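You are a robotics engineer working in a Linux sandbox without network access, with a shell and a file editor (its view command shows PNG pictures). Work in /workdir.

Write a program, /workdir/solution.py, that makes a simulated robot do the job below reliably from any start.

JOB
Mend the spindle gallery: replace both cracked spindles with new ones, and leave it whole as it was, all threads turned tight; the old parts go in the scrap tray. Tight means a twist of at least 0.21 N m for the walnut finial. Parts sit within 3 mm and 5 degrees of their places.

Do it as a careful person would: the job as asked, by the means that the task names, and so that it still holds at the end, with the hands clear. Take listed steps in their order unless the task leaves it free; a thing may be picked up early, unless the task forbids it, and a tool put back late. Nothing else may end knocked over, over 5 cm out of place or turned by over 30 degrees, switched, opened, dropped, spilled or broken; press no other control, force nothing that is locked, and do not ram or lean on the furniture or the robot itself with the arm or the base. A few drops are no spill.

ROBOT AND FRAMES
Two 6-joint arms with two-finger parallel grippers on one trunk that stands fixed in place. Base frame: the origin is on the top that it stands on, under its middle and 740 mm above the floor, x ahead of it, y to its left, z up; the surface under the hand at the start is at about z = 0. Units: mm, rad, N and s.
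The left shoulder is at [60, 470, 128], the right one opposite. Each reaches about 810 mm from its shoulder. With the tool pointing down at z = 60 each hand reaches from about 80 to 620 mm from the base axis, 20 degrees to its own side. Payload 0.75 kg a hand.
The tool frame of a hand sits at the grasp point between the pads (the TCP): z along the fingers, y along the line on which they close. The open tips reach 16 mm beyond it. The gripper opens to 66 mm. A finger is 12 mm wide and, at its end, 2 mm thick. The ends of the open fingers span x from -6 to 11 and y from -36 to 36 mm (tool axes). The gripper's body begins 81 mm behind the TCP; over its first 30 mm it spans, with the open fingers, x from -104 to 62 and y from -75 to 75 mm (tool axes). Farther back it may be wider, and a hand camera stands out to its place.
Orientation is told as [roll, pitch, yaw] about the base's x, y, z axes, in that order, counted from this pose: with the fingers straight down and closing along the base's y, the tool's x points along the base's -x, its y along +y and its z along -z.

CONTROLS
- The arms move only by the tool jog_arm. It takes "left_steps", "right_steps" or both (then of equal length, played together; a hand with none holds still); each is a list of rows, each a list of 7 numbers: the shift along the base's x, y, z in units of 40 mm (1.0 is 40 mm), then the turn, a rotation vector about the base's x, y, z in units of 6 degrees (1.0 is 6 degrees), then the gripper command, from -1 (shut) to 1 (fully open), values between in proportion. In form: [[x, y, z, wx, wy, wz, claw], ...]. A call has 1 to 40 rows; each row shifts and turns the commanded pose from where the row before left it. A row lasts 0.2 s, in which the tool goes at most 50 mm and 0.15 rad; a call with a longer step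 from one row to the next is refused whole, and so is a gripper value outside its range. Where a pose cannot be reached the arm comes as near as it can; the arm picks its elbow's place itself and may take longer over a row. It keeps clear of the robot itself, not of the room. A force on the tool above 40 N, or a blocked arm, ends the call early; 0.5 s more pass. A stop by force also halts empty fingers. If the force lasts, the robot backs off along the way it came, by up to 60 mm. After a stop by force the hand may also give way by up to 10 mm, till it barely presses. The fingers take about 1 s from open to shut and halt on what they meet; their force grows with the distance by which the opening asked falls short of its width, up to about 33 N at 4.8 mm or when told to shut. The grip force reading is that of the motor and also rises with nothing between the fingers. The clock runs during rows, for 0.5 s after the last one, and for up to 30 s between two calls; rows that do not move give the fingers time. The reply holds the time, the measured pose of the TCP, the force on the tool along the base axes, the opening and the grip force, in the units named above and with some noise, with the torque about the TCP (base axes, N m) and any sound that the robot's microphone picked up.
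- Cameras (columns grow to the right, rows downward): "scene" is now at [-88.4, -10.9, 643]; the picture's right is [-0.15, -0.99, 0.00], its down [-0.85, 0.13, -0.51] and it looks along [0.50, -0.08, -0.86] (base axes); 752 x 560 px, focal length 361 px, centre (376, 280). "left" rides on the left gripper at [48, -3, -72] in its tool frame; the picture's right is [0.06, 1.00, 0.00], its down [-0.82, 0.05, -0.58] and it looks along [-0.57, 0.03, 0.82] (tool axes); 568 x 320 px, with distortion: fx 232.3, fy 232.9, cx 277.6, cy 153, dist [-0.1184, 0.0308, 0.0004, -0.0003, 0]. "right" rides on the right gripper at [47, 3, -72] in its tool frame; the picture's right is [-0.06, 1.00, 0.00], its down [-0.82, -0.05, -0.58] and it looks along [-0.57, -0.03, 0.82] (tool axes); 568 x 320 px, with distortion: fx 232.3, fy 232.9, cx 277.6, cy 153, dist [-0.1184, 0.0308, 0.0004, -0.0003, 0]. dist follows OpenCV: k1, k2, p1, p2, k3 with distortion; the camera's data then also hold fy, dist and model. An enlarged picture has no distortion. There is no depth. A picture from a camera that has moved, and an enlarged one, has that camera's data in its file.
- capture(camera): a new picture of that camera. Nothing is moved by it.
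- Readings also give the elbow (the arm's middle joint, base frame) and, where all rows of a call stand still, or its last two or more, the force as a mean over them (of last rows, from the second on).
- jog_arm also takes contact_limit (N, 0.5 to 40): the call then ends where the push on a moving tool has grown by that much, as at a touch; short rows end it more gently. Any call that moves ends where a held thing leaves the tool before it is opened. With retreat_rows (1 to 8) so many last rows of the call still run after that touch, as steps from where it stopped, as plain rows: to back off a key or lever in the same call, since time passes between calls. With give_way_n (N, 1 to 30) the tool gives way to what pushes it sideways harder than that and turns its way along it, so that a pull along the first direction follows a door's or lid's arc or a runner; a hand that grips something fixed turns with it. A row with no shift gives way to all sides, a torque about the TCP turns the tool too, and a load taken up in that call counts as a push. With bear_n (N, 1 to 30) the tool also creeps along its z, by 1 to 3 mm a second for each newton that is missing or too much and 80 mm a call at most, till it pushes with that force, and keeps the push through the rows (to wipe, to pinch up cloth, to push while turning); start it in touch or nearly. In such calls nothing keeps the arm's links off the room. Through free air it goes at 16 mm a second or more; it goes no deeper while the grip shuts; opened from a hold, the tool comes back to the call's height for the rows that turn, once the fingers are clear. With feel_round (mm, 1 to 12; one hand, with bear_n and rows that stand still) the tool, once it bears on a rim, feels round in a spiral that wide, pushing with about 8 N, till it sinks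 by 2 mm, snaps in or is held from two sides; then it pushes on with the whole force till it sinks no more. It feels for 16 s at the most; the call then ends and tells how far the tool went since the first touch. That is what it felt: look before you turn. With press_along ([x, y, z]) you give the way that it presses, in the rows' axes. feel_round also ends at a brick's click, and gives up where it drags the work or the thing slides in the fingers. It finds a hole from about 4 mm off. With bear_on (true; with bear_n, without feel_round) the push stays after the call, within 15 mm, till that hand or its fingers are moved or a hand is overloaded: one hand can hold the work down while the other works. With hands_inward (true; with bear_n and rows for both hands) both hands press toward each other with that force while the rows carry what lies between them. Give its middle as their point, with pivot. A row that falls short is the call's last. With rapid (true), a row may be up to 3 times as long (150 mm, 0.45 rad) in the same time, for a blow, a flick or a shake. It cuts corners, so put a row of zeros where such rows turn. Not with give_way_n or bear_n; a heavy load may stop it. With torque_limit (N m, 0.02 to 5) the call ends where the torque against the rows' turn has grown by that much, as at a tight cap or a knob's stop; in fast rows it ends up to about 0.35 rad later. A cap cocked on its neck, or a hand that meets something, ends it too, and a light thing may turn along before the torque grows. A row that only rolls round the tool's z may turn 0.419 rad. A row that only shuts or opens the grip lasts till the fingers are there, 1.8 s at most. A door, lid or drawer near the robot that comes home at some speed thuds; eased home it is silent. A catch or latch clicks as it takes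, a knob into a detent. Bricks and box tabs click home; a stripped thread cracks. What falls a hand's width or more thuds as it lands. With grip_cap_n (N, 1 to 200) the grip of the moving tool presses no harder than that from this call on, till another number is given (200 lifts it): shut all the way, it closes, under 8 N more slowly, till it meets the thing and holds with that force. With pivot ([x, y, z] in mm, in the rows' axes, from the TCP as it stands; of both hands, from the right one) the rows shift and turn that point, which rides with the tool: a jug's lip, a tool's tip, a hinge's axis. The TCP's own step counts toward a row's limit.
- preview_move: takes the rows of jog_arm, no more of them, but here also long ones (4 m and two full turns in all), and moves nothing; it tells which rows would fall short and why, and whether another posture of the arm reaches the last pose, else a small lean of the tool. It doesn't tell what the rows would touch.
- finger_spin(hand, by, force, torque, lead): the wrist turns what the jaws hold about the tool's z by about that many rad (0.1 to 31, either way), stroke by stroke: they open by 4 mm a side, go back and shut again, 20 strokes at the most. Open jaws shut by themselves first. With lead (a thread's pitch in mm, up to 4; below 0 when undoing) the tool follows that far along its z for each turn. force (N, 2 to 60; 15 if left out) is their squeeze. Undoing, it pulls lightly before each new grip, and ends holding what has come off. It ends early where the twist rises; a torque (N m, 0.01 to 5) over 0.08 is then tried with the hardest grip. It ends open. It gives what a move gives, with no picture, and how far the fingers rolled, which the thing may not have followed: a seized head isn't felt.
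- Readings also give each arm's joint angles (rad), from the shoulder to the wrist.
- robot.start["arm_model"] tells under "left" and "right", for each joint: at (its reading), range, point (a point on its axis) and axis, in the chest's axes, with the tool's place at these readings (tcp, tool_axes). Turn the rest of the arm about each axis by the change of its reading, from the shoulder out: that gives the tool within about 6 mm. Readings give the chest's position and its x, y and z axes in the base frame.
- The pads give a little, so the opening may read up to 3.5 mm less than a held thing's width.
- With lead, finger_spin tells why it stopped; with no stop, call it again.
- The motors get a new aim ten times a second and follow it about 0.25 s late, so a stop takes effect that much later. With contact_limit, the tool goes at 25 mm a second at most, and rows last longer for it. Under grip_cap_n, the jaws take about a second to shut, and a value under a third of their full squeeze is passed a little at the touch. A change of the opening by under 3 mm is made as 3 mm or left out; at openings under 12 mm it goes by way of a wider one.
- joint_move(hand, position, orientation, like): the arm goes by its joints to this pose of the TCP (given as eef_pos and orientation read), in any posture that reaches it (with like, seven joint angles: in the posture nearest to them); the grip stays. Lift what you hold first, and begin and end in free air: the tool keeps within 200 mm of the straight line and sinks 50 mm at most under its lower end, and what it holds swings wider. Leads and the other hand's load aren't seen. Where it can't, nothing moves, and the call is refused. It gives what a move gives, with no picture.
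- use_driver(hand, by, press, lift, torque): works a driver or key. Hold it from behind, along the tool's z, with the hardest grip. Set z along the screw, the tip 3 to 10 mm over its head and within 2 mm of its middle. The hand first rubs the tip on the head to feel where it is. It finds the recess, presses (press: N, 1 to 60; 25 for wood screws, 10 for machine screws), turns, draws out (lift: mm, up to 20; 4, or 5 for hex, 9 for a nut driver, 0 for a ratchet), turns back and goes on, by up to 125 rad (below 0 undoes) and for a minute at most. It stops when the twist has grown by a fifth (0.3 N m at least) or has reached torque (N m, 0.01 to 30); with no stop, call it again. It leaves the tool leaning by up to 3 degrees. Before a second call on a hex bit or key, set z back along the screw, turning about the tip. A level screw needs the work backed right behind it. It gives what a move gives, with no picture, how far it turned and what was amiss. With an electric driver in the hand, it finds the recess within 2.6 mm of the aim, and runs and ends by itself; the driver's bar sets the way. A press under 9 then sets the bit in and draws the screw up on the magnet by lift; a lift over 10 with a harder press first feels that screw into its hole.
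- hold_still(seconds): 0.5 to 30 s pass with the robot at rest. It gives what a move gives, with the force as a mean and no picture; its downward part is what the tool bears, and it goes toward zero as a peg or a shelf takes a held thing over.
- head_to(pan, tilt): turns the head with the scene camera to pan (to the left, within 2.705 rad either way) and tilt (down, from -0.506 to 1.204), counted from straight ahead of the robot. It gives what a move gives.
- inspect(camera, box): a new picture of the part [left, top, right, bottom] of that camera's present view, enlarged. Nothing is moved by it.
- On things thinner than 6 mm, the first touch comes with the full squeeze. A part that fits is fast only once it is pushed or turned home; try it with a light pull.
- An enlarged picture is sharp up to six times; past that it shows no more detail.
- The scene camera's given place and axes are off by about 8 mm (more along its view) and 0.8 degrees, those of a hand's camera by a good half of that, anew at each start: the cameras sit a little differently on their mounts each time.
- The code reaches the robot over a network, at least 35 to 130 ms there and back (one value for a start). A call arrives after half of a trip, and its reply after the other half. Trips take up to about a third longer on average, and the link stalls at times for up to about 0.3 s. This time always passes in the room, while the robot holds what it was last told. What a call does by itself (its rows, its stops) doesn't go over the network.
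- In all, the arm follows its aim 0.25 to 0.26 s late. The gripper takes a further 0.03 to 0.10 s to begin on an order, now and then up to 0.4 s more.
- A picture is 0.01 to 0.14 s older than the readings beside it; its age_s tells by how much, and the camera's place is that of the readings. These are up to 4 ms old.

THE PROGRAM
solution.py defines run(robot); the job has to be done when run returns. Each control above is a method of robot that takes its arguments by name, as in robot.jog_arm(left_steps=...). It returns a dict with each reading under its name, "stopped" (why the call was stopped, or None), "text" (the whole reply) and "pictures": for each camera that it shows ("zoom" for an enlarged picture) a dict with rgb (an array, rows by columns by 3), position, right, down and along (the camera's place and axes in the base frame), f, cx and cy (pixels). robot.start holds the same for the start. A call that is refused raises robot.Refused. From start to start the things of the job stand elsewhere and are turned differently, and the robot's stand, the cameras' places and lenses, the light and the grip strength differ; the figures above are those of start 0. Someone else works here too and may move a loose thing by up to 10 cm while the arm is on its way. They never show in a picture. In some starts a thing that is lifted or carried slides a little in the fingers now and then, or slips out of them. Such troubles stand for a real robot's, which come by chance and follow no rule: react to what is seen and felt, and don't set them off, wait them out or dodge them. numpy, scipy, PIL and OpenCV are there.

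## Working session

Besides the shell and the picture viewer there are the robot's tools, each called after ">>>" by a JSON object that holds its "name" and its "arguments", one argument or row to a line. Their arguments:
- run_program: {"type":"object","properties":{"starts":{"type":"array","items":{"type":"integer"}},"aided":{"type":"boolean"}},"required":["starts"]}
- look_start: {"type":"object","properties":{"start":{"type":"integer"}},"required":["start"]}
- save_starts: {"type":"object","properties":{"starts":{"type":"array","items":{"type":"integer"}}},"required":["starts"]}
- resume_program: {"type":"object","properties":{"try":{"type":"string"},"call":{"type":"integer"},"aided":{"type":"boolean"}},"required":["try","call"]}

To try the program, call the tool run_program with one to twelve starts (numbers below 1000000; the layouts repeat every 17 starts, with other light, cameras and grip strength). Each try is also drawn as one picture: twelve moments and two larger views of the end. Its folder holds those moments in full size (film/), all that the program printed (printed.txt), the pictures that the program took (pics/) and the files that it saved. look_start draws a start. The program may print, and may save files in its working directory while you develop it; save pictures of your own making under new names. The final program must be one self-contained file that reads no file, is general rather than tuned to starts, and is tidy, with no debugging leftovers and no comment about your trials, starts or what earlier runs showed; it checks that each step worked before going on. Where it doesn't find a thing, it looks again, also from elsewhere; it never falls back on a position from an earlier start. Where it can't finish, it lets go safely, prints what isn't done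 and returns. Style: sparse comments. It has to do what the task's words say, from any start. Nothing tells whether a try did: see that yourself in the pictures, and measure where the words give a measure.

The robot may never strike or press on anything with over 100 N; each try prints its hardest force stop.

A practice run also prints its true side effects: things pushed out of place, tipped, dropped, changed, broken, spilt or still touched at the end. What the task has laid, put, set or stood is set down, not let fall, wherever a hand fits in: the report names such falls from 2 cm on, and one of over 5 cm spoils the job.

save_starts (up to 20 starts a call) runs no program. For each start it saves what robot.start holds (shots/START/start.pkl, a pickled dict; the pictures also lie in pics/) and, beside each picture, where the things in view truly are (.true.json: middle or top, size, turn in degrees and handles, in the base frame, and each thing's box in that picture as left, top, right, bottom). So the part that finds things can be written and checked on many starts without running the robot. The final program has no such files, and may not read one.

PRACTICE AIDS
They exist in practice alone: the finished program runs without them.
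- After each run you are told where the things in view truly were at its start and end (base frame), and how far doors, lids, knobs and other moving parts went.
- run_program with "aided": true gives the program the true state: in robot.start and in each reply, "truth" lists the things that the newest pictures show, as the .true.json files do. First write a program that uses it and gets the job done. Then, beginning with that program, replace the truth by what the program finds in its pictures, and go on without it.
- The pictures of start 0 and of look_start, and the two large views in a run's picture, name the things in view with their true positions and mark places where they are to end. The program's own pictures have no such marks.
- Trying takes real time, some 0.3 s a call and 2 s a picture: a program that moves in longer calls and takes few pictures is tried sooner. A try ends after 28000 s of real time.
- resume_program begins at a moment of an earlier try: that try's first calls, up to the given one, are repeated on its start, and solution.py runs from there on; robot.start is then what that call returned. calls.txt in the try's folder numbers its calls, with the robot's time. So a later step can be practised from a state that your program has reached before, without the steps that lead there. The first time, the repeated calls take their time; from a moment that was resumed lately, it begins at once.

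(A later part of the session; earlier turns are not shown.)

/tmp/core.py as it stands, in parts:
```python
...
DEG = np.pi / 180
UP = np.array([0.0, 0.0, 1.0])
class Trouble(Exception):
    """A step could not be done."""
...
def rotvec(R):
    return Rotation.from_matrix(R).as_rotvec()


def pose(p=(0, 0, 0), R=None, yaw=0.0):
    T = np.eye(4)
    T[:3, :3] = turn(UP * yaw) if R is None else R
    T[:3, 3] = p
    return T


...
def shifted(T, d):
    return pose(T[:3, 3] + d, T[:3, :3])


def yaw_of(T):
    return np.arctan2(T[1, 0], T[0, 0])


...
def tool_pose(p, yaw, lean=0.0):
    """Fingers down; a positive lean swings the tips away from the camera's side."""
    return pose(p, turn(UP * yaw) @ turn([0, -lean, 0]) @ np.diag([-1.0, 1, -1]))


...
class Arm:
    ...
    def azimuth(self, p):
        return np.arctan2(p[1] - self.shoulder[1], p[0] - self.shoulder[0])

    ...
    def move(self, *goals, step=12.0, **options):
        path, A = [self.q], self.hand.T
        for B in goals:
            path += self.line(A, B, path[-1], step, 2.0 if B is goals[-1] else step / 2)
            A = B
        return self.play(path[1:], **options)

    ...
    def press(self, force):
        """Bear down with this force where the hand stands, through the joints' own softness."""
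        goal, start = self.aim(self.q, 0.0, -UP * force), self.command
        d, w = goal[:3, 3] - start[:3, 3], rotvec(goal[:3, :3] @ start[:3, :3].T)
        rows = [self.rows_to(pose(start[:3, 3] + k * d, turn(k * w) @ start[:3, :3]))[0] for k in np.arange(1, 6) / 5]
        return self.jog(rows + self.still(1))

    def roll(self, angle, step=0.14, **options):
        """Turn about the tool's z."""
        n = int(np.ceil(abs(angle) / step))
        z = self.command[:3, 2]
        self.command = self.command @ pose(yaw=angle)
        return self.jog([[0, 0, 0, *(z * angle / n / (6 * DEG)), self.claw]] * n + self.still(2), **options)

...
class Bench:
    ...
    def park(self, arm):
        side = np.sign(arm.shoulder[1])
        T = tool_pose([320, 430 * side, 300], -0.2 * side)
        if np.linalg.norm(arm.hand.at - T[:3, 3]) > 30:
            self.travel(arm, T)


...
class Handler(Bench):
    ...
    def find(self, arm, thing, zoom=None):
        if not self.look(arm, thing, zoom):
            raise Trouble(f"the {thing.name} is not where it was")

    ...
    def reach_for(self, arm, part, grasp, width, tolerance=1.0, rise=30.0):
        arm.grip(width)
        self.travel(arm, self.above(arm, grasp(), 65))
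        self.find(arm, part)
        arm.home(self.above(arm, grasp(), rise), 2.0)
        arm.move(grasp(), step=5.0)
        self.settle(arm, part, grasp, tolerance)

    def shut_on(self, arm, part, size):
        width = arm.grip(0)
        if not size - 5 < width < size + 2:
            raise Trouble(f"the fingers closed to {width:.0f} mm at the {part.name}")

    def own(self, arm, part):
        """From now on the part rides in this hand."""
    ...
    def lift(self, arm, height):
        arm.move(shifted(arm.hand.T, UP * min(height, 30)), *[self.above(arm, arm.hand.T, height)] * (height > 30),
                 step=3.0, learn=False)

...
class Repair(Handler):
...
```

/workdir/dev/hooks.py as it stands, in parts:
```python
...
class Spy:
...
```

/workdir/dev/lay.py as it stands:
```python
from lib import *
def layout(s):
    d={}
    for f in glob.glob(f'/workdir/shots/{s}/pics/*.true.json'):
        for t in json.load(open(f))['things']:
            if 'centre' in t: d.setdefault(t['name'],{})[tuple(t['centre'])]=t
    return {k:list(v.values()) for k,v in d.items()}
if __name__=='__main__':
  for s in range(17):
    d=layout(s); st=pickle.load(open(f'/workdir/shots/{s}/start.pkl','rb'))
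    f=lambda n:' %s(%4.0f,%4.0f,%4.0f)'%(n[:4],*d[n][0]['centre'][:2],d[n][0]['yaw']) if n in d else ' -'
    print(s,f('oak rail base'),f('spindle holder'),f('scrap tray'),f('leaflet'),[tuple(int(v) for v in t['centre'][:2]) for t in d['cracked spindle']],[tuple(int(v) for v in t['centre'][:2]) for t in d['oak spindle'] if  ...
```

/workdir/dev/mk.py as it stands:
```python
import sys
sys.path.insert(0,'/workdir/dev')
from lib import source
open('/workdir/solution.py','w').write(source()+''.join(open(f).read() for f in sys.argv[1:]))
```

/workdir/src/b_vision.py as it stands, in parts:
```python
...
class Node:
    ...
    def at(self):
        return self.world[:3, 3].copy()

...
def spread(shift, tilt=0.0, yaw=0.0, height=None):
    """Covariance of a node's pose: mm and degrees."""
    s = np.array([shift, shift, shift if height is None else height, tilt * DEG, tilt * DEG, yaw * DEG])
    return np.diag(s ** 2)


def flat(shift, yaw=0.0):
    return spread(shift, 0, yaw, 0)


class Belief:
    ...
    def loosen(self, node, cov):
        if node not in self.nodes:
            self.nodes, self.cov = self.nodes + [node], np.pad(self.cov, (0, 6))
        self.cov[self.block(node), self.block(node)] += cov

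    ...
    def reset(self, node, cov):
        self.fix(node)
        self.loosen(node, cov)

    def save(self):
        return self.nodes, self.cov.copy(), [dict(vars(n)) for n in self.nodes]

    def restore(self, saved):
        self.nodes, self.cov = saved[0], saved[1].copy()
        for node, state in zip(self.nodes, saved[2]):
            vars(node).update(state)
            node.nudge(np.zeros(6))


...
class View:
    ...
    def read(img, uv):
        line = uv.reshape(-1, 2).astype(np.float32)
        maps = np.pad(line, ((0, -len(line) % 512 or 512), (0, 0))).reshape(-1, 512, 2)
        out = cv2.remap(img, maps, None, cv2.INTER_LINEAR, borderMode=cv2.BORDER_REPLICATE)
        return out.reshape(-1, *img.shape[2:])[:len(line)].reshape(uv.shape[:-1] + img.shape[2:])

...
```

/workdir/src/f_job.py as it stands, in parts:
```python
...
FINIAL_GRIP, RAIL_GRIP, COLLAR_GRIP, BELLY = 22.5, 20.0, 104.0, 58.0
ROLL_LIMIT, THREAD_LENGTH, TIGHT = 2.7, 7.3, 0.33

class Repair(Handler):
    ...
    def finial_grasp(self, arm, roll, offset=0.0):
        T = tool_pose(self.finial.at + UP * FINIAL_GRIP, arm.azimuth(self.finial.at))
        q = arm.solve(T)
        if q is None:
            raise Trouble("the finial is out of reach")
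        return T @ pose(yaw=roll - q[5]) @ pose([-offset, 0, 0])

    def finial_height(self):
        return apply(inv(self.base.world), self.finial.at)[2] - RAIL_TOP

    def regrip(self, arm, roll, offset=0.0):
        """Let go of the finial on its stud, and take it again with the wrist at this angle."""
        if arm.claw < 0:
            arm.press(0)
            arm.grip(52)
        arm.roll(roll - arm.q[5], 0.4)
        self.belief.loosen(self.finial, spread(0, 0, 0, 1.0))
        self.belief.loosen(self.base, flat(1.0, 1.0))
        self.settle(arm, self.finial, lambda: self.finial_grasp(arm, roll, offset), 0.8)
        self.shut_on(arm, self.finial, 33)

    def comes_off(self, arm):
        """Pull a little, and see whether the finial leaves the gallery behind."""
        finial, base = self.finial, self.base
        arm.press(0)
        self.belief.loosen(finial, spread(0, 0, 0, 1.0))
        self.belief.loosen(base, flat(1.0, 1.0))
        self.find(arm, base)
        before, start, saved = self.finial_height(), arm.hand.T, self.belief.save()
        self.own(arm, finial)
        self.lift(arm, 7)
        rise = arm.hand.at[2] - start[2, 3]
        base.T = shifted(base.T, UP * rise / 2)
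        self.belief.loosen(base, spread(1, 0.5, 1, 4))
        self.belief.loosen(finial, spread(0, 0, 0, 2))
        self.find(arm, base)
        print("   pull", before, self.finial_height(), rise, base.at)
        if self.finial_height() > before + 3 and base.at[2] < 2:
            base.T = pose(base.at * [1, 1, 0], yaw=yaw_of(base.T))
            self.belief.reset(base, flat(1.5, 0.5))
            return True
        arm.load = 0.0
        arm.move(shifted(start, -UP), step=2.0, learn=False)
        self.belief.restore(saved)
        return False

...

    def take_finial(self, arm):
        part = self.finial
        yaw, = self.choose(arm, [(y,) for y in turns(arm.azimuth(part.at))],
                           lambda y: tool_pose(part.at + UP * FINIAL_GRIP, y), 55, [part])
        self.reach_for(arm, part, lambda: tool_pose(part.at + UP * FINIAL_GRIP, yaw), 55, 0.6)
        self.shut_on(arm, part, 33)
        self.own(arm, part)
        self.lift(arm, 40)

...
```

View /workdir/start0/pics/000_scene.png

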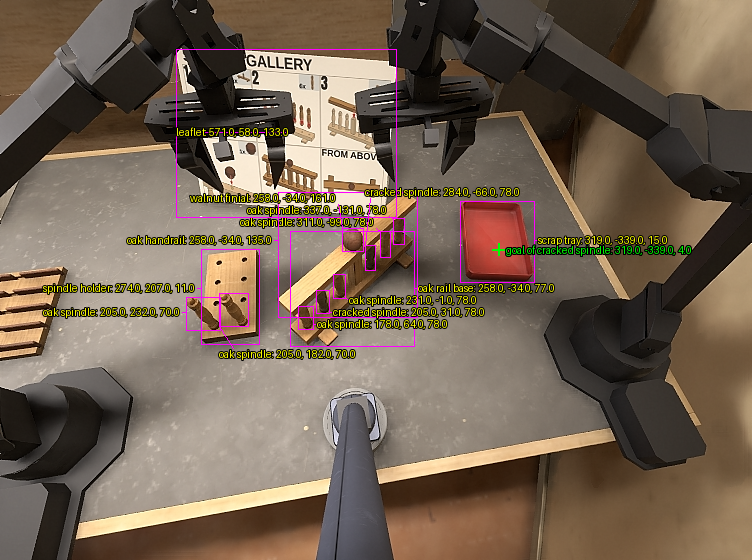

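```bash
cd /workdir && python3 dev/lay.py; cat dev/x8.py; ls runs; ls runs/026_start0 | head -50; cat shots/0/pics/*scene*.true.json | head -80
```

```text
0  oak ( 258, -34, -51)  spin( 274, 207, -90)  scra( 319,-339,-102)  leaf( 571,  58,-106) [(205, 31), (284, -66)] [(205, 232), (205, 182)] [] [ 60. 470.   0.]
1  oak ( 323, -38,-128)  spin( 344, 256, -99)  scra( 300,-309,-120)  leaf( 621,  -6, -88) [(375, 29), (297, -71)] [(280, 292), (272, 243)] [] [ 60. 470.   0.]
2  oak ( 260,   6,-104)  spin( 261, 300, -64)  scra( 202,-301, -97)  leaf( 538, -33, -81) [(280, 87), (250, -35)] [(188, 293), (209, 248)] [] [ 60. 470.   0.]
3  oak ( 284,  63, -62)  spin( 206, 330, -82)  scra( 228,-263,-112)  leaf( 525,  -5, -88) [(245, 137), (304, 26)] [(134, 346), (140, 296)] [] [ 60. 470.   0.]
4  oak ( 196,  45, -78)  spin( 212, 333, -82)  scra( 157,-280,-128)  leaf( 451,  20, -86) [(178, 127), (205, 4)] [(141, 349), (147, 299)] ['walnut brace'] [ 60. 470.   0.]
5  oak ( 353,  62, -54)  spin( 343, 318, -94)  scra( 218,-299,-106)  leaf( 614,  58, -89) [(303, 130), (378, 28)] [(276, 348), (273, 298)] [] [ 60. 470.   0.]
6  oak ( 241, -19, -57)  spin( 237, 270, -67)  scra( 215,-306, -79)  leaf( 575, 121,-102) [(195, 51), (264, -54)] [(164, 265), (184, 219)] [] [ 60. 470.   0.]
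7  oak ( 375,  41,-120)  spin( 268, 330, -54)  scra( 291,-245,  53)  leaf( 617,   8, -87) [(416, 114), (354, 4)] [(197, 309), (227, 269)] [] [ 60. 470.   0.]
8  oak ( 305,  18,-107)  spin( 382, 303,-122)  scra( 317,-309,-116)  leaf( 626, -54, -89) [(330, 98), (293, -22)] [(337, 361), (311, 318)] [] [ 60. 470.   0.]
9  oak ( 322, -38, -50)  spin( 300, 215,-107)  scra( 218,-316,-123)  leaf( 612, -28, -95) [(268, 27), (349, -70)] [(242, 259), (227, 212)] [] [ 60. 470.   0.]
10  oak ( 278, -22,-111)  spin( 203, 233, -76)  scra( 194,-283,-106)  leaf( 502, 106, -93) [(308, 57), (264, -61)] [(130, 240), (142, 191)] [] [ 60. 470.   0.]
11  oak ( 193, -35,-110)  spin( 285, 310, -54)  scra( 283,-315, -57)  leaf( 550,  91, -99) [(222, 44), (178, -74)] [(215, 290), (244, 249)] [] [ 60. 470.   0.]
12  oak ( 352,  71,-135)  spin( 230, 320,-123)  -  - [(411, 130), (322, 41)] [(186, 379), (159, 337)] ['walnut brace'] [ 60. 470.   0.]
13  oak ( 236,  65,-162)  spin( 378, 314,-107)  scra( 268,-332, -72)  - [(316, 90)] [(319, 358), (305, 310)] ['walnut brace'] [ 60. 470.   0.]
14  oak ( 185,  26, -61)  spin( 278, 312,-119)  scra( 303,-334, -98)  leaf( 560, -13, -79) [(145, 100), (206, -10)] [(230, 367), (205, 324)] [] [ 60. 470.   0.]
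15  oak ( 418,   9, -71)  spin( 259, 277, -62)  scra( 349,-312, -76)  leaf( 632,  58, -89) [(391, 89), (431, -30)] [(186, 267), (209, 222)] [] [ 60. 470.   0.]
16  oak ( 198,   6, -62)  spin( 313, 240, -98)  scra( 221,-312,-113)  leaf( 579,  -8, -88) [(158, 80), (218, -31)] [(248, 274), (241, 225)] [] [ 60. 470.   0.]

def run(robot):
    robot=Spy(robot); b=Repair(robot); b.survey(); f=b.finial
    arm=b.main=min(b.arms,key=lambda a:np.linalg.norm(a.shoulder-f.at)); self=b
    def tr(): return [(t['centre'][2],t['yaw'],t['tilt']) for t in robot.truth if 'rail base' in t['name'] or 'finial' in t['name']]
    self.reach_for(arm, self.finial, lambda: self.finial_grasp(arm, 0, 2.5), 55)
    self.shut_on(arm, self.finial, 33)
    arm.press(5); arm.roll(-1.0,0.05); total=1.0
    for _ in range(4):
        self.regrip(arm, ROLL_LIMIT); arm.press(3.5); q=arm.q[5]
        arm.roll(-ROLL_LIMIT - arm.q[5], 0.3, torque_limit=0.2); total+=q-arm.q[5]; print('total',total/2/np.pi,tr())
    checkpoint(b,'mid')
    for _ in range(4):
        self.regrip(arm, ROLL_LIMIT)
        for k in range(3):
            arm.press(3.5); q=arm.q[5]
            arm.roll(-1.8, 0.3, torque_limit=0.2); total+=q-arm.q[5]; print('total',total/2/np.pi,tr(),arm.torque)
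            if b.comes_off(arm): checkpoint(b,'off'); b.view(arm); return
002_start1
003_start4
004_start4
005_start4
006_start4
007_start4
008_start0
009_start13
009_start4
010_start4
011_start0
012_start0
013_start0
014_start0
015_start0
015_start4
016_start0
017_start0
018_start0
019_start0
020_start0
021_start0
022_start0
023_start0
024_start0
025_start0
026_start0
calls.txt
ck_mid.pkl
film
film.png
fit001_0.jpg
fit002_0.jpg
fit003_0.jpg
fit004_0.jpg
fit005_0.jpg
fit006_0.jpg
fit007_0.jpg
fit008_0.jpg
fit009_0.jpg
fit010_0.jpg
fit011_0.jpg
fit012_0.jpg
fit013_0.jpg
fit014_0.jpg
fit015_0.jpg
fit016_0.jpg
fit017_0.jpg
fit018_0.jpg
fit019_0.jpg
fit020_0.jpg
fit021_0.jpg
fit022_0.jpg
fit023_0.jpg
fit024_0.jpg
fit025_0.jpg
fit026_0.jpg
fit027_0.jpg
fit028_0.jpg
fit029_0.jpg
fit030_0.jpg
fit031_0.jpg
fit032_0.jpg
fit033_0.jpg
fit034_0.jpg
fit035_0.jpg
fit036_0.jpg
fit037_0.jpg
pics
printed.txt
solution.py
{"time_s": 0.0, "things": [{"name": "oak rail base", "centre": [258.0, -34.0, 77.0], "size": [300.0, 96.0, 154.0], "yaw": -51.0, "tilt": 0, "foot_top_z": [0.0, 154.0], "box": [290, 231, 414, 346]}, {"name": "oak spindle", "centre": [178.0, 64.0, 78.0], "size": [19.0, 19.0, 116.0], "yaw": -51.0, "tilt": 0, "foot_top_z": [20.0, 136.0], "box": [298, 306, 313, 329]}, {"name": "oak spindle", "centre": [205.0, 232.0, 70.0], "size": [19.0, 19.0, 116.0], "yaw": -90.0, "tilt": 0, "foot_top_z": [12.0, 128.0], "box": [186, 297, 220, 330]}, {"name": "oak spindle", "centre": [231.0, -1.0, 78.0], "size": [19.0, 19.0, 116.0], "yaw": -51.0, "tilt": 0, "foot_top_z": [20.0, 136.0], "box": [333, 274, 345, 298]}, {"name": "oak spindle", "centre": [205.0, 182.0, 70.0], "size": [19.0, 19.0, 116.0], "yaw": -90.0, "tilt": 0, "foot_top_z": [12.0, 128.0], "box": [219, 293, 248, 326]}, {"name": "oak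 spindle", "centre": [311.0, -99.0, 78.0], "size": [19.0, 19.0, 116.0], "yaw": -51.0, "tilt": 0, "foot_top_z": [20.0, 136.0], "box": [380, 231, 390, 257]}, {"name": "oak spindle", "centre": [337.0, -131.0, 78.0], "size": [19.0, 19.0, 116.0], "yaw": -51.0, "tilt": 0, "foot_top_z": [20.0, 136.0], "box": [393, 218, 404, 244]}, {"name": "oak handrail", "centre": [258.0, -34.0, 135.0], "size": [300.0, 32.0, 18.0], "yaw": -51.0, "tilt": 0, "foot_top_z": [126.0, 144.0], "box": [278, 192, 417, 317]}, {"name": "walnut finial", "centre": [258.0, -34.0, 161.0], "size": [33.0, 33.0, 34.0], "yaw": -51.0, "tilt": 0, "foot_top_z": [144.0, 177.0], "box": [342, 228, 363, 251]}, {"name": "cracked spindle", "centre": [205.0, 31.0, 78.0], "size": [19.0, 19.0, 116.0], "yaw": -51.0, "tilt": 0, "foot_top_z": [20.0, 136.0], "box": [316, 290, 329, 313]}, {"name": "cracked spindle", "centre": [284.0, -66.0, 78.0], "size": [19.0, 19.0, 116.0], "yaw": -51.0, "tilt": 0, "foot_top_z": [20.0, 136.0], "box": [365, 245, 375, 270]}, {"name": "scrap tray", "top": [319.0, -339.0, 4.0], "size": [120.0, 180.0], "yaw": -102.0}, {"name": "spindle holder", "centre": [274.0, 207.0, 11.0], "size": [96.0, 184.0, 22.0], "yaw": -90.0, "tilt": 0, "foot_top_z": [0.0, 22.0], "box": [201, 249, 259, 344]}, {"name": "leaflet", "centre": [571.0, 58.0, 133.0], "size": [420.0, 193.0, 265.0], "yaw": -106.0, "tilt": 0, "foot_top_z": [0.0, 265.0], "box": [176, 49, 396, 217]}, {"name": "scrap tray", "centre": [319.0, -339.0, 15.0], "size": [130.0, 190.0, 30.0], "yaw": -102.0, "tilt": 0, "foot_top_z": [0.0, 30.0], "box": [460, 201, 534, 282]}]}
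```

```bash
cd /workdir && grep -l finger_spin runs/*/calls.txt; for r in $(grep -l finger_spin runs/*/printed.txt); do echo == $r; grep finger_spin $r | cut -c1-520 | head -5; done
```

```text
runs/011_start0/calls.txt
runs/012_start0/calls.txt
== runs/011_start0/printed.txt
 #11 finger_spin {'hand': 'right', 'by': -12, 'force': 20, 'torque': 0.6, 'lead': -2.0} [253.1 -30.2 171.2] F[4.1 8.2 6.1] M[-0.3   0.16 -0.03] w32.1 g17 t91 | the arm has no room for the strokes | ['fingers rolled: -3.665', 'strokes: 6', 'stopped: the arm has no room for the strokes']
== runs/012_start0/printed.txt
 #11 finger_spin {'hand': 'right', 'by': -0.5, 'force': 20, 'torque': 0.6} [252.8 -27.  162. ] F[-2.1 -4.  -0.1] M[ 0.09 -0.09 -0.02] w48.9 g0 t41 | None | ['fingers rolled: -0.506', 'strokes: 1']
 #13 finger_spin {'hand': 'right', 'by': -1.5, 'force': 20, 'torque': 0.6} [252.2 -26.9 160.9] F[0.7 1.  4.8] M[-0.26  0.08 -0.04] w48.9 g0 t49 | None | ['fingers rolled: -1.501', 'strokes: 2']
 #15 finger_spin {'hand': 'right', 'by': -1.5, 'force': 20, 'torque': 0.6, 'lead': -1.5} [251.8 -25.6 163. ] F[3.9 3.6 4.1] M[-0.1   0.24  0.03] w31.5 g17 t104 | the arm has no room for the strokes | ['fingers rolled: -0.942', 'strokes: 4', 'stopped: the arm has no room for the strokes']
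 #17 finger_spin {'hand': 'right', 'by': 1.0, 'force': 20, 'torque': 0.6, 'lead': 1.5} [247.8 -25.1 164.2] F[-0.3 -2.1 -2.3] M[-0.1   0.1   0.03] w48.6 g0 t110 | None | ['fingers rolled: 0.995', 'strokes: 1']
```

```bash
cd /workdir && grep -E "total|pull" runs/026_start0/printed.txt | cut -c1-250; echo; grep -E "stroke|pull" runs/023_start0/printed.txt runs/024_start0/printed.txt runs/025_start0/printed.txt | cut -c1-200
```

```text
total 1.0169262640680372 [(77.0, -51.0, 0), (162.0, -45.0, 0)]
total 1.8757684797288947 [(77.0, -51.0, 0), (163.0, -96.0, 0)]
total 2.7339951422417723 [(77.0, -51.0, 0), (164.0, -149.0, 0)]
total 3.592005466489473 [(77.0, -51.0, 0), (165.0, 160.0, 0)]
total 3.8778572974332493 [(77.0, -51.0, 0), (166.0, -97.0, 0)] [-0.01  0.04 -0.06]
   pull 4.421045420463429 4.051803425050906 4.61503022069482 [255.5  -35.93   4.6 ]
total 4.164025556765745 [(77.0, -51.0, 0), (166.0, 6.0, 0)] [-0.04  0.11 -0.06]
   pull 4.895130585162349 4.516968482505149 3.8229138501813225 [256.72 -34.46   3.48]
total 4.449701219454042 [(77.0, -51.0, 0), (166.0, 110.0, 0)] [-0.38  0.2  -0.04]
   pull 4.902451738452754 4.580943680386014 4.966371972123284 [257.19 -35.07   5.07]
total 4.734567516386495 [(78.0, -50.0, 1), (167.0, -148.0, 1)] [-0.38  0.09 -0.11]
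   pull 6.562491223775908 6.878587470729144 4.3802733419292395 [261.57 -32.82   4.18]
total 5.019969087958267 [(77.0, -50.0, 0), (167.0, -46.0, 0)] [ 0.17 -0.08 -0.09]
   pull 6.904099464959984 7.791491708815897 5.968340079837532 [264.21 -30.42   5.06]
total 5.305316684129634 [(77.0, -49.0, 0), (167.0, 56.0, 0)] [ 0.12 -0.17 -0.08]
   pull 6.023978761868307 5.584943414432672 5.702067050092893 [262.96 -29.41   5.62]
total 5.589885693846398 [(80.0, -49.0, 4), (171.0, 158.0, 4)] [ 0.15  0.   -0.12]

runs/023_start0/printed.txt:stroke height -0.18 [257.13 -34.87   0.  ] -50.12598297103941 [ 0.25  0.18 -0.05]
runs/023_start0/printed.txt:stroke height 0.63 [256.72 -35.43   0.  ] -50.045992006560056 [ 0.32 -0.04 -0.07]
runs/023_start0/printed.txt:stroke height 1.63 [256.56 -35.46   0.  ] -49.993614572596144 [ 0.34 -0.16 -0.06]
runs/023_start0/printed.txt:stroke height 2.74 [256.32 -35.98   0.  ] -50.026397079262956 [ 0.39  0.04 -0.07]
runs/023_start0/printed.txt:stroke height 3.61 [256.14 -36.19  -0.  ] -50.063572772361724 [-0.11 -0.08 -0.06]
runs/023_start0/printed.txt:stroke height 4.75 [255.63 -36.81   0.  ] -49.911559526083096 [ 0.2  -0.22 -0.12]
runs/023_start0/printed.txt:stroke height 5.68 [255.71 -36.65   0.  ] -50.01239228781215 [-0.02  0.03 -0.02]
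runs/023_start0/printed.txt:   pull 6.653076137570679 12.10511471318452 [-0.11 -0.41  4.91]
runs/025_start0/printed.txt:stroke height -0.18 [256.8  -35.55   0.  ] -49.761796785531985 [-0.04 -0.1  -0.05]
runs/025_start0/printed.txt:stroke height 0.62 [256.25 -36.4    0.  ] -49.51338581529905 [ 0.36 -0.04 -0.08]
runs/025_start0/printed.txt:stroke height 1.57 [256.   -37.29   0.  ] -49.50780723426324 [ 0.35 -0.14 -0.05]
runs/025_start0/printed.txt:stroke height 2.63 [255.56 -37.45   0.  ] -49.52073457609671 [ 0.34 -0.09 -0.04]
runs/025_start0/printed.txt:stroke height 3.63 [255.19 -38.2    0.  ] -49.40189249460537 [ 0.26 -0.02 -0.08]
runs/025_start0/printed.txt:stroke height 4.75 [255.16 -38.63   0.  ] -49.37087434272416 [ 0.45 -0.03 -0.08]
runs/025_start0/printed.txt:stroke height 5.73 [254.85 -39.09   0.  ] -49.328127230897856 [-0.43  0.21 -0.06]
runs/025_start0/printed.txt:   pull 7.208564191961614 7.212653944994429 [-0.02 -0.05  9.41]
runs/025_start0/printed.txt:stroke height 6.52 [254.6  -39.37   0.  ] -49.45930682141731 [ 0.04 -0.11 -0.43]
runs/025_start0/printed.txt:   pull 6.520298452732874 6.520298452732874 [-0.12 -0.43  6.62]
```

```bash
cd /workdir && python3 - <<'E'
import json,glob
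for s in range(17):
    t=json.load(open(glob.glob(f'shots/{s}/pics/*scene*.true.json')[0]))['things']
    print(s,[(x['name'][:8],x['yaw'],x['centre'][2]) for x in t if 'finial' in x['name'] or 'rail base' in x['name']], sorted({x['name'] for x in t}-{'oak spindle','cracked spindle','oak handrail','walnut finial','oak rail base','scrap tray','spindle holder','leaflet'}))
E
python3 - <<'E'
import re
s=open('/workdir/src/f_job.py').read()
a=s.index('    def comes_off'); b=s.index('    def take_finial')
s=s[:a]+'''    def stroke(self, arm, angle, step, torque):
        """Turn the finial on its stud, bearing down so that the gallery stays put."""
        before = arm.q[5]
        stopped = arm.roll(angle, step, torque_limit=torque)
        self.finial.T = shifted(self.finial.T, UP * PITCH * (before - arm.q[5]) / (2 * np.pi))
        return stopped

    def comes_off(self, arm):
        """Pull a little, and see whether the finial leaves the gallery behind."""
        finial, base = self.finial, self.base
        arm.press(0)
        self.belief.loosen(finial, spread(0, 0, 0, 0.5))
        self.belief.loosen(base, flat(1.0, 1.0))
        self.find(arm, base)
        before, start, saved = self.finial_height(), arm.hand.T, self.belief.save()
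        self.own(arm, finial)
        self.lift(arm, 8)
        rise = arm.hand.at[2] - start[2, 3]
        base.T = shifted(base.T, UP * rise / 2)
        self.belief.loosen(base, spread(1, 0.5, 1, 4))
        self.belief.loosen(finial, spread(0, 0, 0, 2))
        self.find(arm, base)
        print("   pull", before, self.finial_height(), rise, base.at)
        if self.finial_height() > before + 3 and base.at[2] < 2:
            base.T = pose(base.at * [1, 1, 0], yaw=yaw_of(base.T))
            self.belief.reset(base, flat(1.5, 0.5))
            return True
        arm.load = 0.0
        arm.move(shifted(start, -UP * 4), step=2.0, learn=False)
        self.belief.restore(saved)
        return False

    def unscrew(self, arm):
        self.reach_for(arm, self.finial, lambda: self.finial_grasp(arm, 0, 2.5), 55)
        self.shut_on(arm, self.finial, 33)
        arm.press(5)
        self.stroke(arm, -1.0, 0.05, 0.6)
        for _ in range(16):
            self.regrip(arm, ROLL_LIMIT)
            height = self.finial_height()
            last = height > SURELY_ON - 0.35
            angle = ROLL_LIMIT + arm.q[5]
            arm.press(3.5)
            self.stroke(arm, -(angle if last else min(angle, (SURELY_ON - height) / PITCH * 2 * np.pi)), 0.3, 0.2)
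            print("stroke height %.2f" % height, self.base.at, yaw_of(self.base.T) / DEG, arm.torque, arm.q[5])
            if last and self.comes_off(arm):
                return
        raise Trouble("the finial does not come off")

'''+s[b:]
s=s.replace("ROLL_LIMIT, THREAD_LENGTH, TIGHT = 2.7, 7.3, 0.33","ROLL_LIMIT, PITCH, SURELY_ON, THREAD_LENGTH, TIGHT = 2.7, 1.25, 6.7, 7.5, 0.33")
s=s.replace("""        self.belief.loosen(self.finial, spread(0, 0, 0, 1.0))
        self.belief.loosen(self.base, flat(1.0, 1.0))
        self.settle""","""        self.belief.loosen(self.finial, spread(0, 0, 0, 0.1))
        self.belief.loosen(self.base, flat(1.0, 1.0))
        self.settle""")
open('/workdir/src/f_job.py','w').write(s)
E
python3 dev/mk.py dev/hooks.py dev/x7.py
```

```text
0 [('oak rail', -51.0, 77.0), ('walnut f', -51.0, 161.0)] []
1 [('oak rail', -128.0, 77.0), ('walnut f', -128.0, 161.0)] []
2 [('oak rail', -104.0, 77.0), ('walnut f', -104.0, 161.0)] []
3 [('oak rail', -62.0, 77.0), ('walnut f', -62.0, 161.0)] []
4 [('oak rail', -78.0, 77.0), ('walnut f', -78.0, 161.0)] ['walnut brace']
5 [('oak rail', -54.0, 77.0), ('walnut f', -54.0, 161.0)] []
6 [('oak rail', -57.0, 77.0), ('walnut f', -57.0, 161.0)] []
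7 [('oak rail', -120.0, 77.0), ('walnut f', -120.0, 161.0)] []
8 [('oak rail', -107.0, 77.0), ('walnut f', -107.0, 161.0)] []
9 [('oak rail', -50.0, 77.0), ('walnut f', -50.0, 161.0)] []
10 [('oak rail', -111.0, 77.0), ('walnut f', -111.0, 161.0)] []
11 [('oak rail', -110.0, 77.0), ('walnut f', -110.0, 161.0)] []
12 [('oak rail', -135.0, 77.0), ('walnut f', -135.0, 161.0)] ['walnut brace']
13 [('oak rail', -162.0, 77.0), ('walnut f', -162.0, 161.0)] ['walnut brace']
14 [('oak rail', -61.0, 77.0), ('walnut f', -61.0, 161.0)] []
15 [('oak rail', -71.0, 77.0), ('walnut f', -71.0, 161.0)] []
16 [('oak rail', -62.0, 77.0), ('walnut f', -62.0, 161.0)] []
```

>>> {"name": "run_program", "arguments": {
  "starts": [0],
  "aided": true
}}

```text
start 0: the program crashed; ended at 213 s after 93 calls; force stops 0; side effects: gallery finial is still touched; picture: runs/027_start0/film.png
truly, at the start (base frame, mm): oak rail base middle [258.0, -34.0, 77.0], turned -51.0 degrees; oak spindle middle [178.0, 64.0, 78.0], turned -51.0 degrees; oak spindle middle [205.0, 232.0, 70.0], turned -90.0 degrees; oak spindle middle [231.0, -1.0, 78.0], turned -51.0 degrees; oak spindle middle [205.0, 182.0, 70.0], turned -90.0 degrees; oak spindle middle [311.0, -99.0, 78.0], turned -51.0 degrees; oak spindle middle [337.0, -131.0, 78.0], turned -51.0 degrees; oak handrail middle [258.0, -34.0, 135.0], turned -51.0 degrees; walnut finial middle [258.0, -34.0, 161.0], turned -51.0 degrees; cracked spindle middle [205.0, 31.0, 78.0], turned -51.0 degrees; cracked spindle middle [284.0, -66.0, 78.0], turned -51.0 degrees; scrap tray top [319.0, -339.0, 4.0], turned -102.0 degrees; spindle holder middle [274.0, 207.0, 11.0], turned -90.0 degrees; leaflet middle [571.0, 58.0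, 133.0], turned -106.0 degrees; scrap tray middle [319.0, -339.0, 15.0], turned -102.0 degrees
truly, at the end (base frame, mm): oak rail base middle [254.0, -40.0, 77.0], turned -51.0 degrees; oak spindle middle [175.0, 58.0, 78.0], turned -51.0 degrees; oak spindle middle [205.0, 232.0, 70.0], turned -90.0 degrees; oak spindle middle [227.0, -7.0, 78.0], turned -51.0 degrees; oak spindle middle [205.0, 182.0, 70.0], turned -90.0 degrees; oak spindle middle [307.0, -105.0, 78.0], turned -51.0 degrees; oak spindle middle [333.0, -138.0, 78.0], turned -51.0 degrees; oak handrail middle [254.0, -40.0, 135.0], turned -51.0 degrees; walnut finial middle [118.0, -222.0, 91.0], turned 151.0 degrees; cracked spindle middle [201.0, 25.0, 78.0], turned -51.0 degrees; cracked spindle middle [280.0, -73.0, 78.0], turned -51.0 degrees; scrap tray top [319.0, -339.0, 4.0], turned -102.0 degrees; scrap tray middle [319.0, -339.0, 15.0], turned -102.0 degrees; walnut brace middle [333.0, 575.0, 18.0], turned -90.0 degrees; walnut brace middle [295.0, 575.0, 18.0], turned -90.0 degrees; walnut brace middle [371.0, 575.0, 18.0], turned -90.0 degrees
ght 3.33 [255.47 -37.56   0.  ] -49.96105587731936 [ 0.51 -0.05 -0.05] -2.6922917816014076
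  fit 20 ['right'] finial 70/0.73 gallery 41/0.80 handrai 119/0.92 spindle 12/0.75 z 0.6
   miss [-1.02  0.41  0.87] [-0.43 -0.28 -0.63]
 #59 jog_arm {'torque_limit': 0.2} [250.6 -32.  171.5] F[-3.  -7.5  0. ] M[ 0.25  0.   -0.07] w31.8 g33 t138 | None | ["right joints allow a turn about the tool's z of: [5.76, -0.349]"]
stroke height 4.36 [255.1  -37.85   0.  ] -50.12010286274771 [ 0.25  0.   -0.07] -2.695727711888771
  fit 21 ['right'] finial 80/0.82 gallery 42/0.76 handrai 120/0.91 spindle 15/0.68 z 1.8
   miss [-0.22  0.75 -0.49] [-0.22  0.75 -0.49]
 #66 jog_arm {'torque_limit': 0.2} [250.4 -32.4 172.8] F[0.9 1.6 6.4] M[-0.03  0.09 -0.05] w31.5 g33 t154 | None | ["right joints allow a turn about the tool's z of: [5.76, -0.349]"]
stroke height 5.39 [254.23 -39.47   0.  ] -50.12705144823138 [-0.03  0.09 -0.05] -2.6910965806032885
  fit 22 ['right'] finial 78/0.81 gallery 48/0.86 handrai 120/0.92 spindle 19/0.79 z 0.8
   miss [-0.36  1.02  0.41] [-0.06 -0.07  0.52]
 #77 jog_arm {'torque_limit': 0.2} [250.5 -33.4 174.9] F[0.3 0.9 6.7] M[ 0.15 -0.01 -0.01] w31.8 g33 t176 | None | ["right joints allow a turn about the tool's z of: [5.76, -0.349]"]
stroke height 6.41 [253.92 -40.14   0.  ] -50.188718132296565 [ 0.15 -0.01 -0.01] -2.6932159752563276
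  fit 23 ['right'] finial 45/0.78 gallery 101/0.75 handrai 274/0.94 spindle 170/0.82 z 0.9
  fit 24 ['right'] finial 56/0.95 gallery 105/0.82 handrai 277/0.93 spindle 164/0.84 z 1.2
   pull 7.173494101846984 11.711471781100443 5.480971826633919 [253.73 -41.08   0.32]
   spot [ 150. -230.    0.] 90.0
  fit 25 ['right'] finial 55/0.95 z 0.2
   down [ 116.49 -217.6    75.05]
Traceback (most recent call last):
  File "solution.py", line 1641, in run
    for s in (stage1,stage2,stage3,stage4,stage5): s(b)
                                                   ~^^^
  File "solution.py", line 1616, in stage1
    b.put_aside(a,f,50,[Node('ghost',b.free_spots(a,b.rail)[0],RAIL)])
    ~~~~~~~~~~~^^^^^^^^^^^^^^^^^^^^^^^^^^^^^^^^^^^^^^^^^^^^^^^^^^^^^^^
  File "solution.py", line 1226, in put_aside
    raise Trouble(f"the {part.name} does not come down on the bench")
<run_path>.Trouble: the finial does not come down on the bench
```

```bash
cd /workdir && tail -8 runs/027_start0/calls.txt | cut -c1-400; ls runs/027_start0/film
```

```text
86 199.7 s jog_arm
87 200.5 s jog_arm
88 201.3 s jog_arm
89 202.1 s jog_arm
90 202.9 s jog_arm
91 203.7 s jog_arm
92 204.5 s jog_arm
93 212.7 s jog_arm
00_0s.png
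01_20s.png
02_43s.png
03_57s.png
04_69s.png
05_82s.png
06_105s.png
07_120s.png
08_134s.png
09_154s.png
10_198s.png
11_213s.png
```

View /workdir/runs/027_start0/film.png

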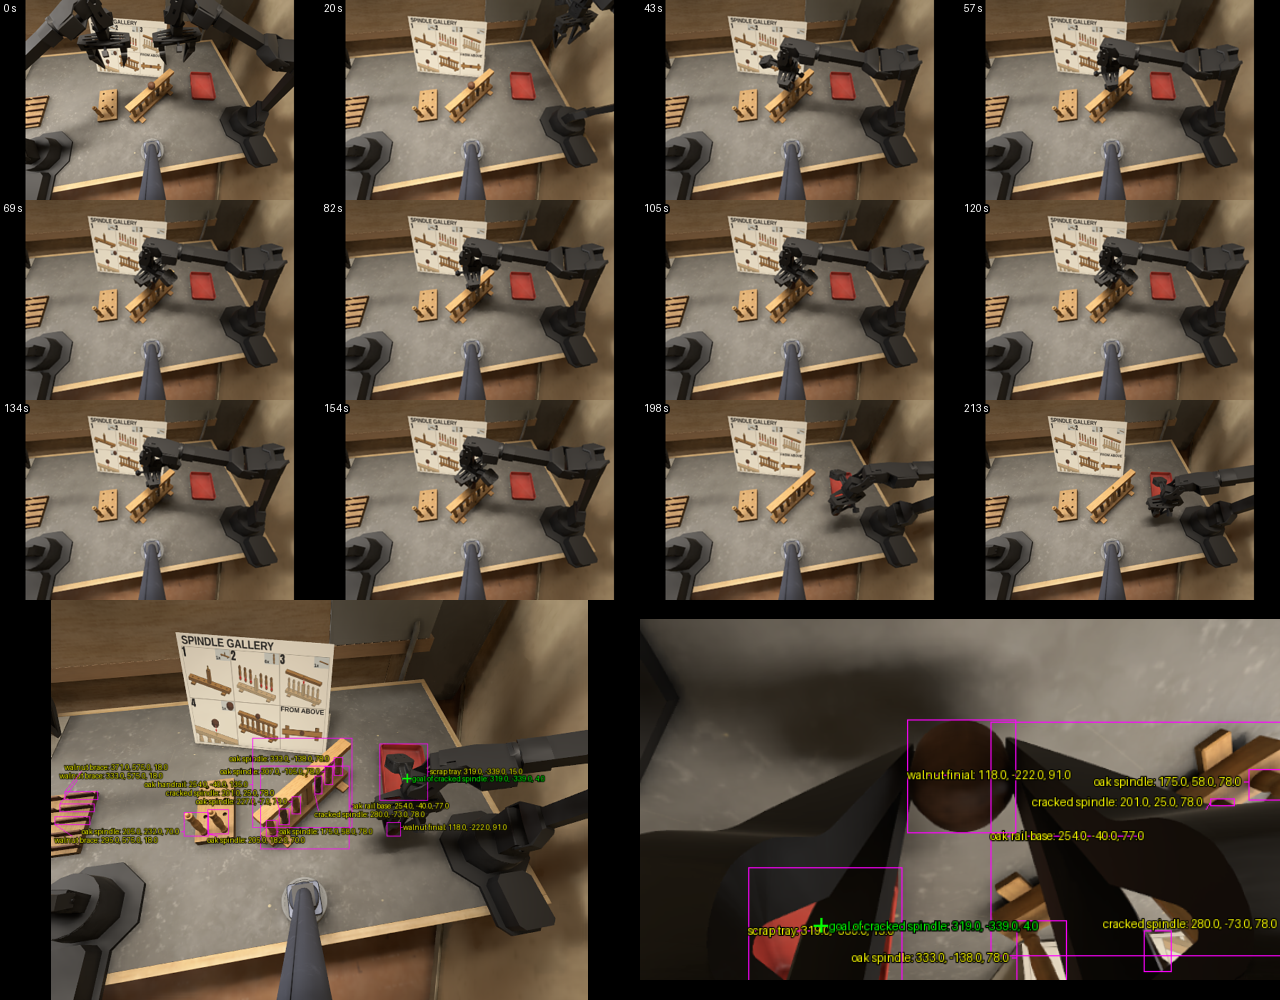

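```bash
cd /workdir && tail -16 runs/027_start0/calls.txt | cut -c1-100; cat > dev/x8.py <<'E'

def run(robot):
    r=robot.start
    print(r['text'])
    print(robot.preview_move(right_steps=[[0,0,-0.5,0,0,0,-1]]*4)['text'])
    print(robot.jog_arm(right_steps=[[0,0,-0.2,0,0,0,-1]]*4)['text'])
E
python3 dev/mk.py dev/hooks.py dev/x8.py
```

```text
78 177.8 s jog_arm
79 177.8 s capture
80 180.4 s jog_arm
81 180.5 s capture
82 183.7 s jog_arm
83 197.7 s jog_arm
84 198.6 s jog_arm
85 198.7 s capture
86 199.7 s jog_arm
87 200.5 s jog_arm
88 201.3 s jog_arm
89 202.1 s jog_arm
90 202.9 s jog_arm
91 203.7 s jog_arm
92 204.5 s jog_arm
93 212.7 s jog_arm
```

>>> {"name": "resume_program", "arguments": {
  "try": "027_start0",
  "call": 88
}}

```text
start 0: the program ran to its end; ended at 203 s after 2 calls; force stops 0; side effects: gallery finial is still touched; picture: runs/028_start0/film.png
truly, at the start (base frame, mm): oak rail base middle [258.0, -34.0, 77.0], turned -51.0 degrees; oak spindle middle [178.0, 64.0, 78.0], turned -51.0 degrees; oak spindle middle [205.0, 232.0, 70.0], turned -90.0 degrees; oak spindle middle [231.0, -1.0, 78.0], turned -51.0 degrees; oak spindle middle [205.0, 182.0, 70.0], turned -90.0 degrees; oak spindle middle [311.0, -99.0, 78.0], turned -51.0 degrees; oak spindle middle [337.0, -131.0, 78.0], turned -51.0 degrees; oak handrail middle [258.0, -34.0, 135.0], turned -51.0 degrees; walnut finial middle [258.0, -34.0, 161.0], turned -51.0 degrees; cracked spindle middle [205.0, 31.0, 78.0], turned -51.0 degrees; cracked spindle middle [284.0, -66.0, 78.0], turned -51.0 degrees; scrap tray top [319.0, -339.0, 4.0], turned -102.0 degrees; spindle holder middle [274.0, 207.0, 11.0], turned -90.0 degrees; leaflet middle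 [571.0, 58.0, 133.0], turned -106.0 degrees; scrap tray middle [319.0, -339.0, 15.0], turned -102.0 degrees
truly, at the end (base frame, mm): oak rail base middle [254.0, -40.0, 77.0], turned -51.0 degrees; oak spindle middle [175.0, 58.0, 78.0], turned -51.0 degrees; oak spindle middle [205.0, 232.0, 70.0], turned -90.0 degrees; oak spindle middle [227.0, -7.0, 78.0], turned -51.0 degrees; oak spindle middle [205.0, 182.0, 70.0], turned -90.0 degrees; oak spindle middle [307.0, -105.0, 78.0], turned -51.0 degrees; oak spindle middle [333.0, -138.0, 78.0], turned -51.0 degrees; oak handrail middle [254.0, -40.0, 135.0], turned -51.0 degrees; walnut finial middle [94.0, -208.0, 117.0], turned 154.0 degrees; cracked spindle middle [201.0, 25.0, 78.0], turned -51.0 degrees; cracked spindle middle [280.0, -73.0, 78.0], turned -51.0 degrees; scrap tray top [319.0, -339.0, 4.0], turned -102.0 degrees; scrap tray middle [319.0, -339.0, 15.0], turned -102.0 degrees; walnut brace middle [333.0, 575.0, 18.0], turned -90.0 degrees; walnut brace middle [295.0, 575.0, 18.0], turned -90.0 degrees; walnut brace middle [371.0, 575.0, 18.0], turned -90.0 degrees
t: 201.3
left_eef_pos: [319.8, 430.1, 300.8]
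left_orientation: [-0.002, -0.007, -0.199]
left_force: [-0.2, -0.7, 0.0]
left_torque: [-0.01, 0.0, 0.02]
left_width: 66.0
left_finger_force: 0.0
left_joint angles: [0.152, -0.297, 0.0, 1.639, 0.002, 1.794, -0.049]
left_elbow: [30.0, 475.1, 431.9]
right_eef_pos: [90.7, -203.7, 149.6]
right_orientation: [0.29, 0.064, 0.11]
right_force: [2.9, 6.4, 1.9]
right_torque: [-0.32, 0.01, 0.07]
right_width: 31.8
right_finger_force: 32.7
right_joint angles: [1.342, -0.431, 0.0, 2.288, 0.18, 1.037, 1.168]
right_elbow: [44.0, -539.0, 425.1]
right hand out of reach, approached as far as the arm can: row 1 (row 1: the arm would meet the robot's body; short by 39.0 mm and 0.087 rad)
right joints allow a turn about the tool's z of: [1.745, -1.396]
chest position: [-0.1, -0.1, 127.9]
chest axes: [[1.0, 0.0, 0.0], [0.0, 1.0, 0.0], [0.0, 0.0, 1.0]]
head pan, tilt: [-0.15, 1.04]
right hand would fall short: row 3 (row 3: the arm would meet the robot's body; short by 17.0 mm and 0.0 rad; no clear posture reaches the last pose from here; it does with the tool turned by [-0.192, 0.157, 0.07] rad about the base axes)
t: 202.7
left_eef_pos: [319.8, 430.1, 300.8]
left_orientation: [-0.002, -0.007, -0.201]
left_force: [0.3, -0.8, 0.2]
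left_torque: [-0.02, -0.03, 0.0]
left_width: 66.0
left_finger_force: 0.1
left_joint angles: [0.152, -0.297, 0.0, 1.639, 0.002, 1.794, -0.049]
left_elbow: [30.0, 475.1, 431.9]
right_eef_pos: [90.3, -204.7, 124.3]
right_orientation: [0.313, 0.056, 0.111]
right_force: [-0.8, 0.8, 5.3]
right_torque: [-0.31, 0.02, 0.07]
right_width: 31.8
right_finger_force: 33.1
right_joint angles: [1.342, -0.417, 0.0, 2.37, 0.194, 0.92, 1.141]
right_elbow: [45.0, -535.0, 426.1]
right joints allow a turn about the tool's z of: [1.92, -4.189]
chest position: [-0.1, -0.1, 127.9]
chest axes: [[1.0, 0.0, 0.0], [0.0, 1.0, 0.0], [0.0, 0.0, 1.0]]
head pan, tilt: [-0.15, 1.04]
```

```bash
cd /workdir && cat > dev/x8.py <<'E'

def run(robot):
    robot=Spy(robot); b=Repair(robot)
    for a in b.arms: b.park(a)
    a=b.right
    def rows(Ts):
        out=[];A=a.command
        for B in Ts:
            out.append([*((B[:3,3]-A[:3,3])/40),*(rotvec(B[:3,:3]@A[:3,:3].T)/(6*DEG)),1]); A=B
        return out
    r=robot._r.preview_move(right_steps=rows([tool_pose([150,-230,z],0.11) for z in (250,200,150,100,50,22)])); print(r['text']); print({k:v for k,v in r.items() if k!='text'})
    res={}
    for yaw in (-1.6,0,1.6,3.1):
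        print('yaw rel',yaw)
        for x in range(350,0,-50):
            line=''
            for y in range(-50,-451,-50):
                p=np.array([x,y,22.0]); az=a.azimuth(p)
                Ts=[tool_pose([330,-300,260],az+yaw/2),tool_pose([x,y,260],az+yaw)]+[tool_pose([x,y,z],az+yaw) for z in (180,130,80,50,22)]
                t=robot._r.preview_move(right_steps=rows(Ts))['text']
                res[(yaw,x,y)]=t
                import re
                m=re.findall(r'row (\d+)',t)
                line+=' %4s'%(('b' if 'body' in t else 'r')+m[0] if m else '.')
            print('%4d'%x,line)
    pickle.dump(res,open('guard.pkl','wb'))
E
python3 dev/mk.py dev/hooks.py dev/x8.py
```

```text
(no output)
```

>>> {"name": "run_program", "arguments": {
  "starts": [0]
}}

```text
start 0: the program ran to its end; ended at 38 s after 257 calls; force stops 0; side effects: none; picture: runs/029_start0/film.png
truly, at the start (base frame, mm): oak rail base middle [258.0, -34.0, 77.0], turned -51.0 degrees; oak spindle middle [178.0, 64.0, 78.0], turned -51.0 degrees; oak spindle middle [205.0, 232.0, 70.0], turned -90.0 degrees; oak spindle middle [231.0, -1.0, 78.0], turned -51.0 degrees; oak spindle middle [205.0, 182.0, 70.0], turned -90.0 degrees; oak spindle middle [311.0, -99.0, 78.0], turned -51.0 degrees; oak spindle middle [337.0, -131.0, 78.0], turned -51.0 degrees; oak handrail middle [258.0, -34.0, 135.0], turned -51.0 degrees; walnut finial middle [258.0, -34.0, 161.0], turned -51.0 degrees; cracked spindle middle [205.0, 31.0, 78.0], turned -51.0 degrees; cracked spindle middle [284.0, -66.0, 78.0], turned -51.0 degrees; scrap tray top [319.0, -339.0, 4.0], turned -102.0 degrees; spindle holder middle [274.0, 207.0, 11.0], turned -90.0 degrees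; leaflet middle [571.0, 58.0, 133.0], turned -106.0 degrees; scrap tray middle [319.0, -339.0, 15.0], turned -102.0 degrees
truly, at the end (base frame, mm): oak rail base middle [258.0, -34.0, 77.0], turned -51.0 degrees; oak spindle middle [178.0, 64.0, 78.0], turned -51.0 degrees; oak spindle middle [205.0, 232.0, 70.0], turned -90.0 degrees; oak spindle middle [231.0, -1.0, 78.0], turned -51.0 degrees; oak spindle middle [205.0, 182.0, 70.0], turned -90.0 degrees; oak spindle middle [311.0, -99.0, 78.0], turned -51.0 degrees; oak spindle middle [337.0, -131.0, 78.0], turned -51.0 degrees; oak handrail middle [258.0, -34.0, 135.0], turned -51.0 degrees; walnut finial middle [258.0, -34.0, 161.0], turned -51.0 degrees; cracked spindle middle [205.0, 31.0, 78.0], turned -51.0 degrees; cracked spindle middle [284.0, -66.0, 78.0], turned -51.0 degrees; scrap tray top [319.0, -339.0, 4.0], turned -102.0 degrees; scrap tray middle [319.0, -339.0, 15.0], turned -102.0 degrees; walnut brace middle [333.0, 575.0, 18.0], turned -90.0 degrees; walnut brace middle [295.0, 575.0, 18.0], turned -90.0 degrees; walnut brace middle [371.0, 575.0, 18.0], turned -90.0 degrees
every row is in reach
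{'stopped': None, 'every row is in reach': '', 'pictures': {}}
yaw rel -1.6
 350    r2    .    .    .    .    .    .    .    .
 300     .    .    .    .    .    .    .    .    .
 250     .    .    .    .    .    .    .    .    .
 200     .    .    .    .    .    .    .   b6   b5
 150    b2    .    .    .    .    .   b5   b5   b5
 100    b2   b2   b2   b2   b2    .   b5   b4   b4
  50    b2   b2   b2   b2   b2   b2   b2   b2   b2
yaw rel 0
 350    r2    .    .    .    .    .    .    .    .
 300     .    .    .    .    .    .    .    .    .
 250     .    .    .    .    .    .    .    .    .
 200     .    .    .    .    .    .    .    .    .
 150    b2    .    .    .    .    .    .   b5   b5
 100    b2   b2   b2   b2   b2   b4   b7   b5   b4
  50    b2   b2   b2   b2   b2   b2   b2   b2   b2
yaw rel 1.6
 350    r2    .    .    .    .    .    .    .    .
 300     .    .    .    .    .    .    .    .    .
 250     .    .    .    .    .    .    .    .    .
 200     .    .    .    .    .    .    .   b5   b5
 150    b2    .    .    .    .    .   b5   b5   b5
 100    b2   b2   b2   b2   b2   b5   b5   b4   b4
  50    b2   b2   b2   b2   b2   b2   b2   b2   b2
yaw rel 3.1
 350    r2   r2   r3   r3   r3   r3   r3   r3   r2
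 300    r2   r2   r2   r3   r3   r3   r3   r3   r2
 250    r2   r2   r2   r3   r3   r3   r3   r3   r2
 200    r2   r2   r2   r2   r2   r2   r3   r2   r2
 150    b2   r2   r2   r2   r2   r2   r2   r2   r2
 100    b2   b2   b2   b2   r2   r2   r2   r2   b4
  50    b2   b2   b2   b2   b2   r2   r2   r2   r1
```

```bash
cd /workdir && cat > dev/x8.py <<'E'

def run(robot):
    import re
    robot=Spy(robot); b=Repair(robot)
    for a in b.arms: b.park(a)
    a=b.right
    def rows(Ts):
        out=[];A=a.command
        for B in Ts:
            out.append([*((B[:3,3]-A[:3,3])/40),*(rotvec(B[:3,:3]@A[:3,:3].T)/(6*DEG)),1]); A=B
        return out
    res=[]
    for yaw in (-1.6,0,1.6):
        print('yaw',yaw)
        for z in (350,280,200,130,70,20):
            line=''
            for y in range(0,-451,-50):
                xs=np.arange(280,-30,-10)
                Ts=[tool_pose([300,-300,200],yaw/2+.3)]+[tool_pose([x,y,z],yaw) for x in xs]
                t=robot._r.preview_move(right_steps=rows(Ts))['text']
                m=re.findall(r'row (\d+): (.*?);',t)
                m=[(int(k),w) for k,w in m]
                line+=' %5s'%(('b' if 'body' in m[0][1] else 'r')+str(xs[max(0,m[0][0]-2)]) if m else '.')
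                res.append((yaw,z,y,t))
            print('%4d'%z,line)
    pickle.dump(res,open('guard.pkl','wb')); print(res[13][3]);print(res[75][3])
E
python3 dev/mk.py dev/hooks.py dev/x8.py
```

```text
(no output)
```

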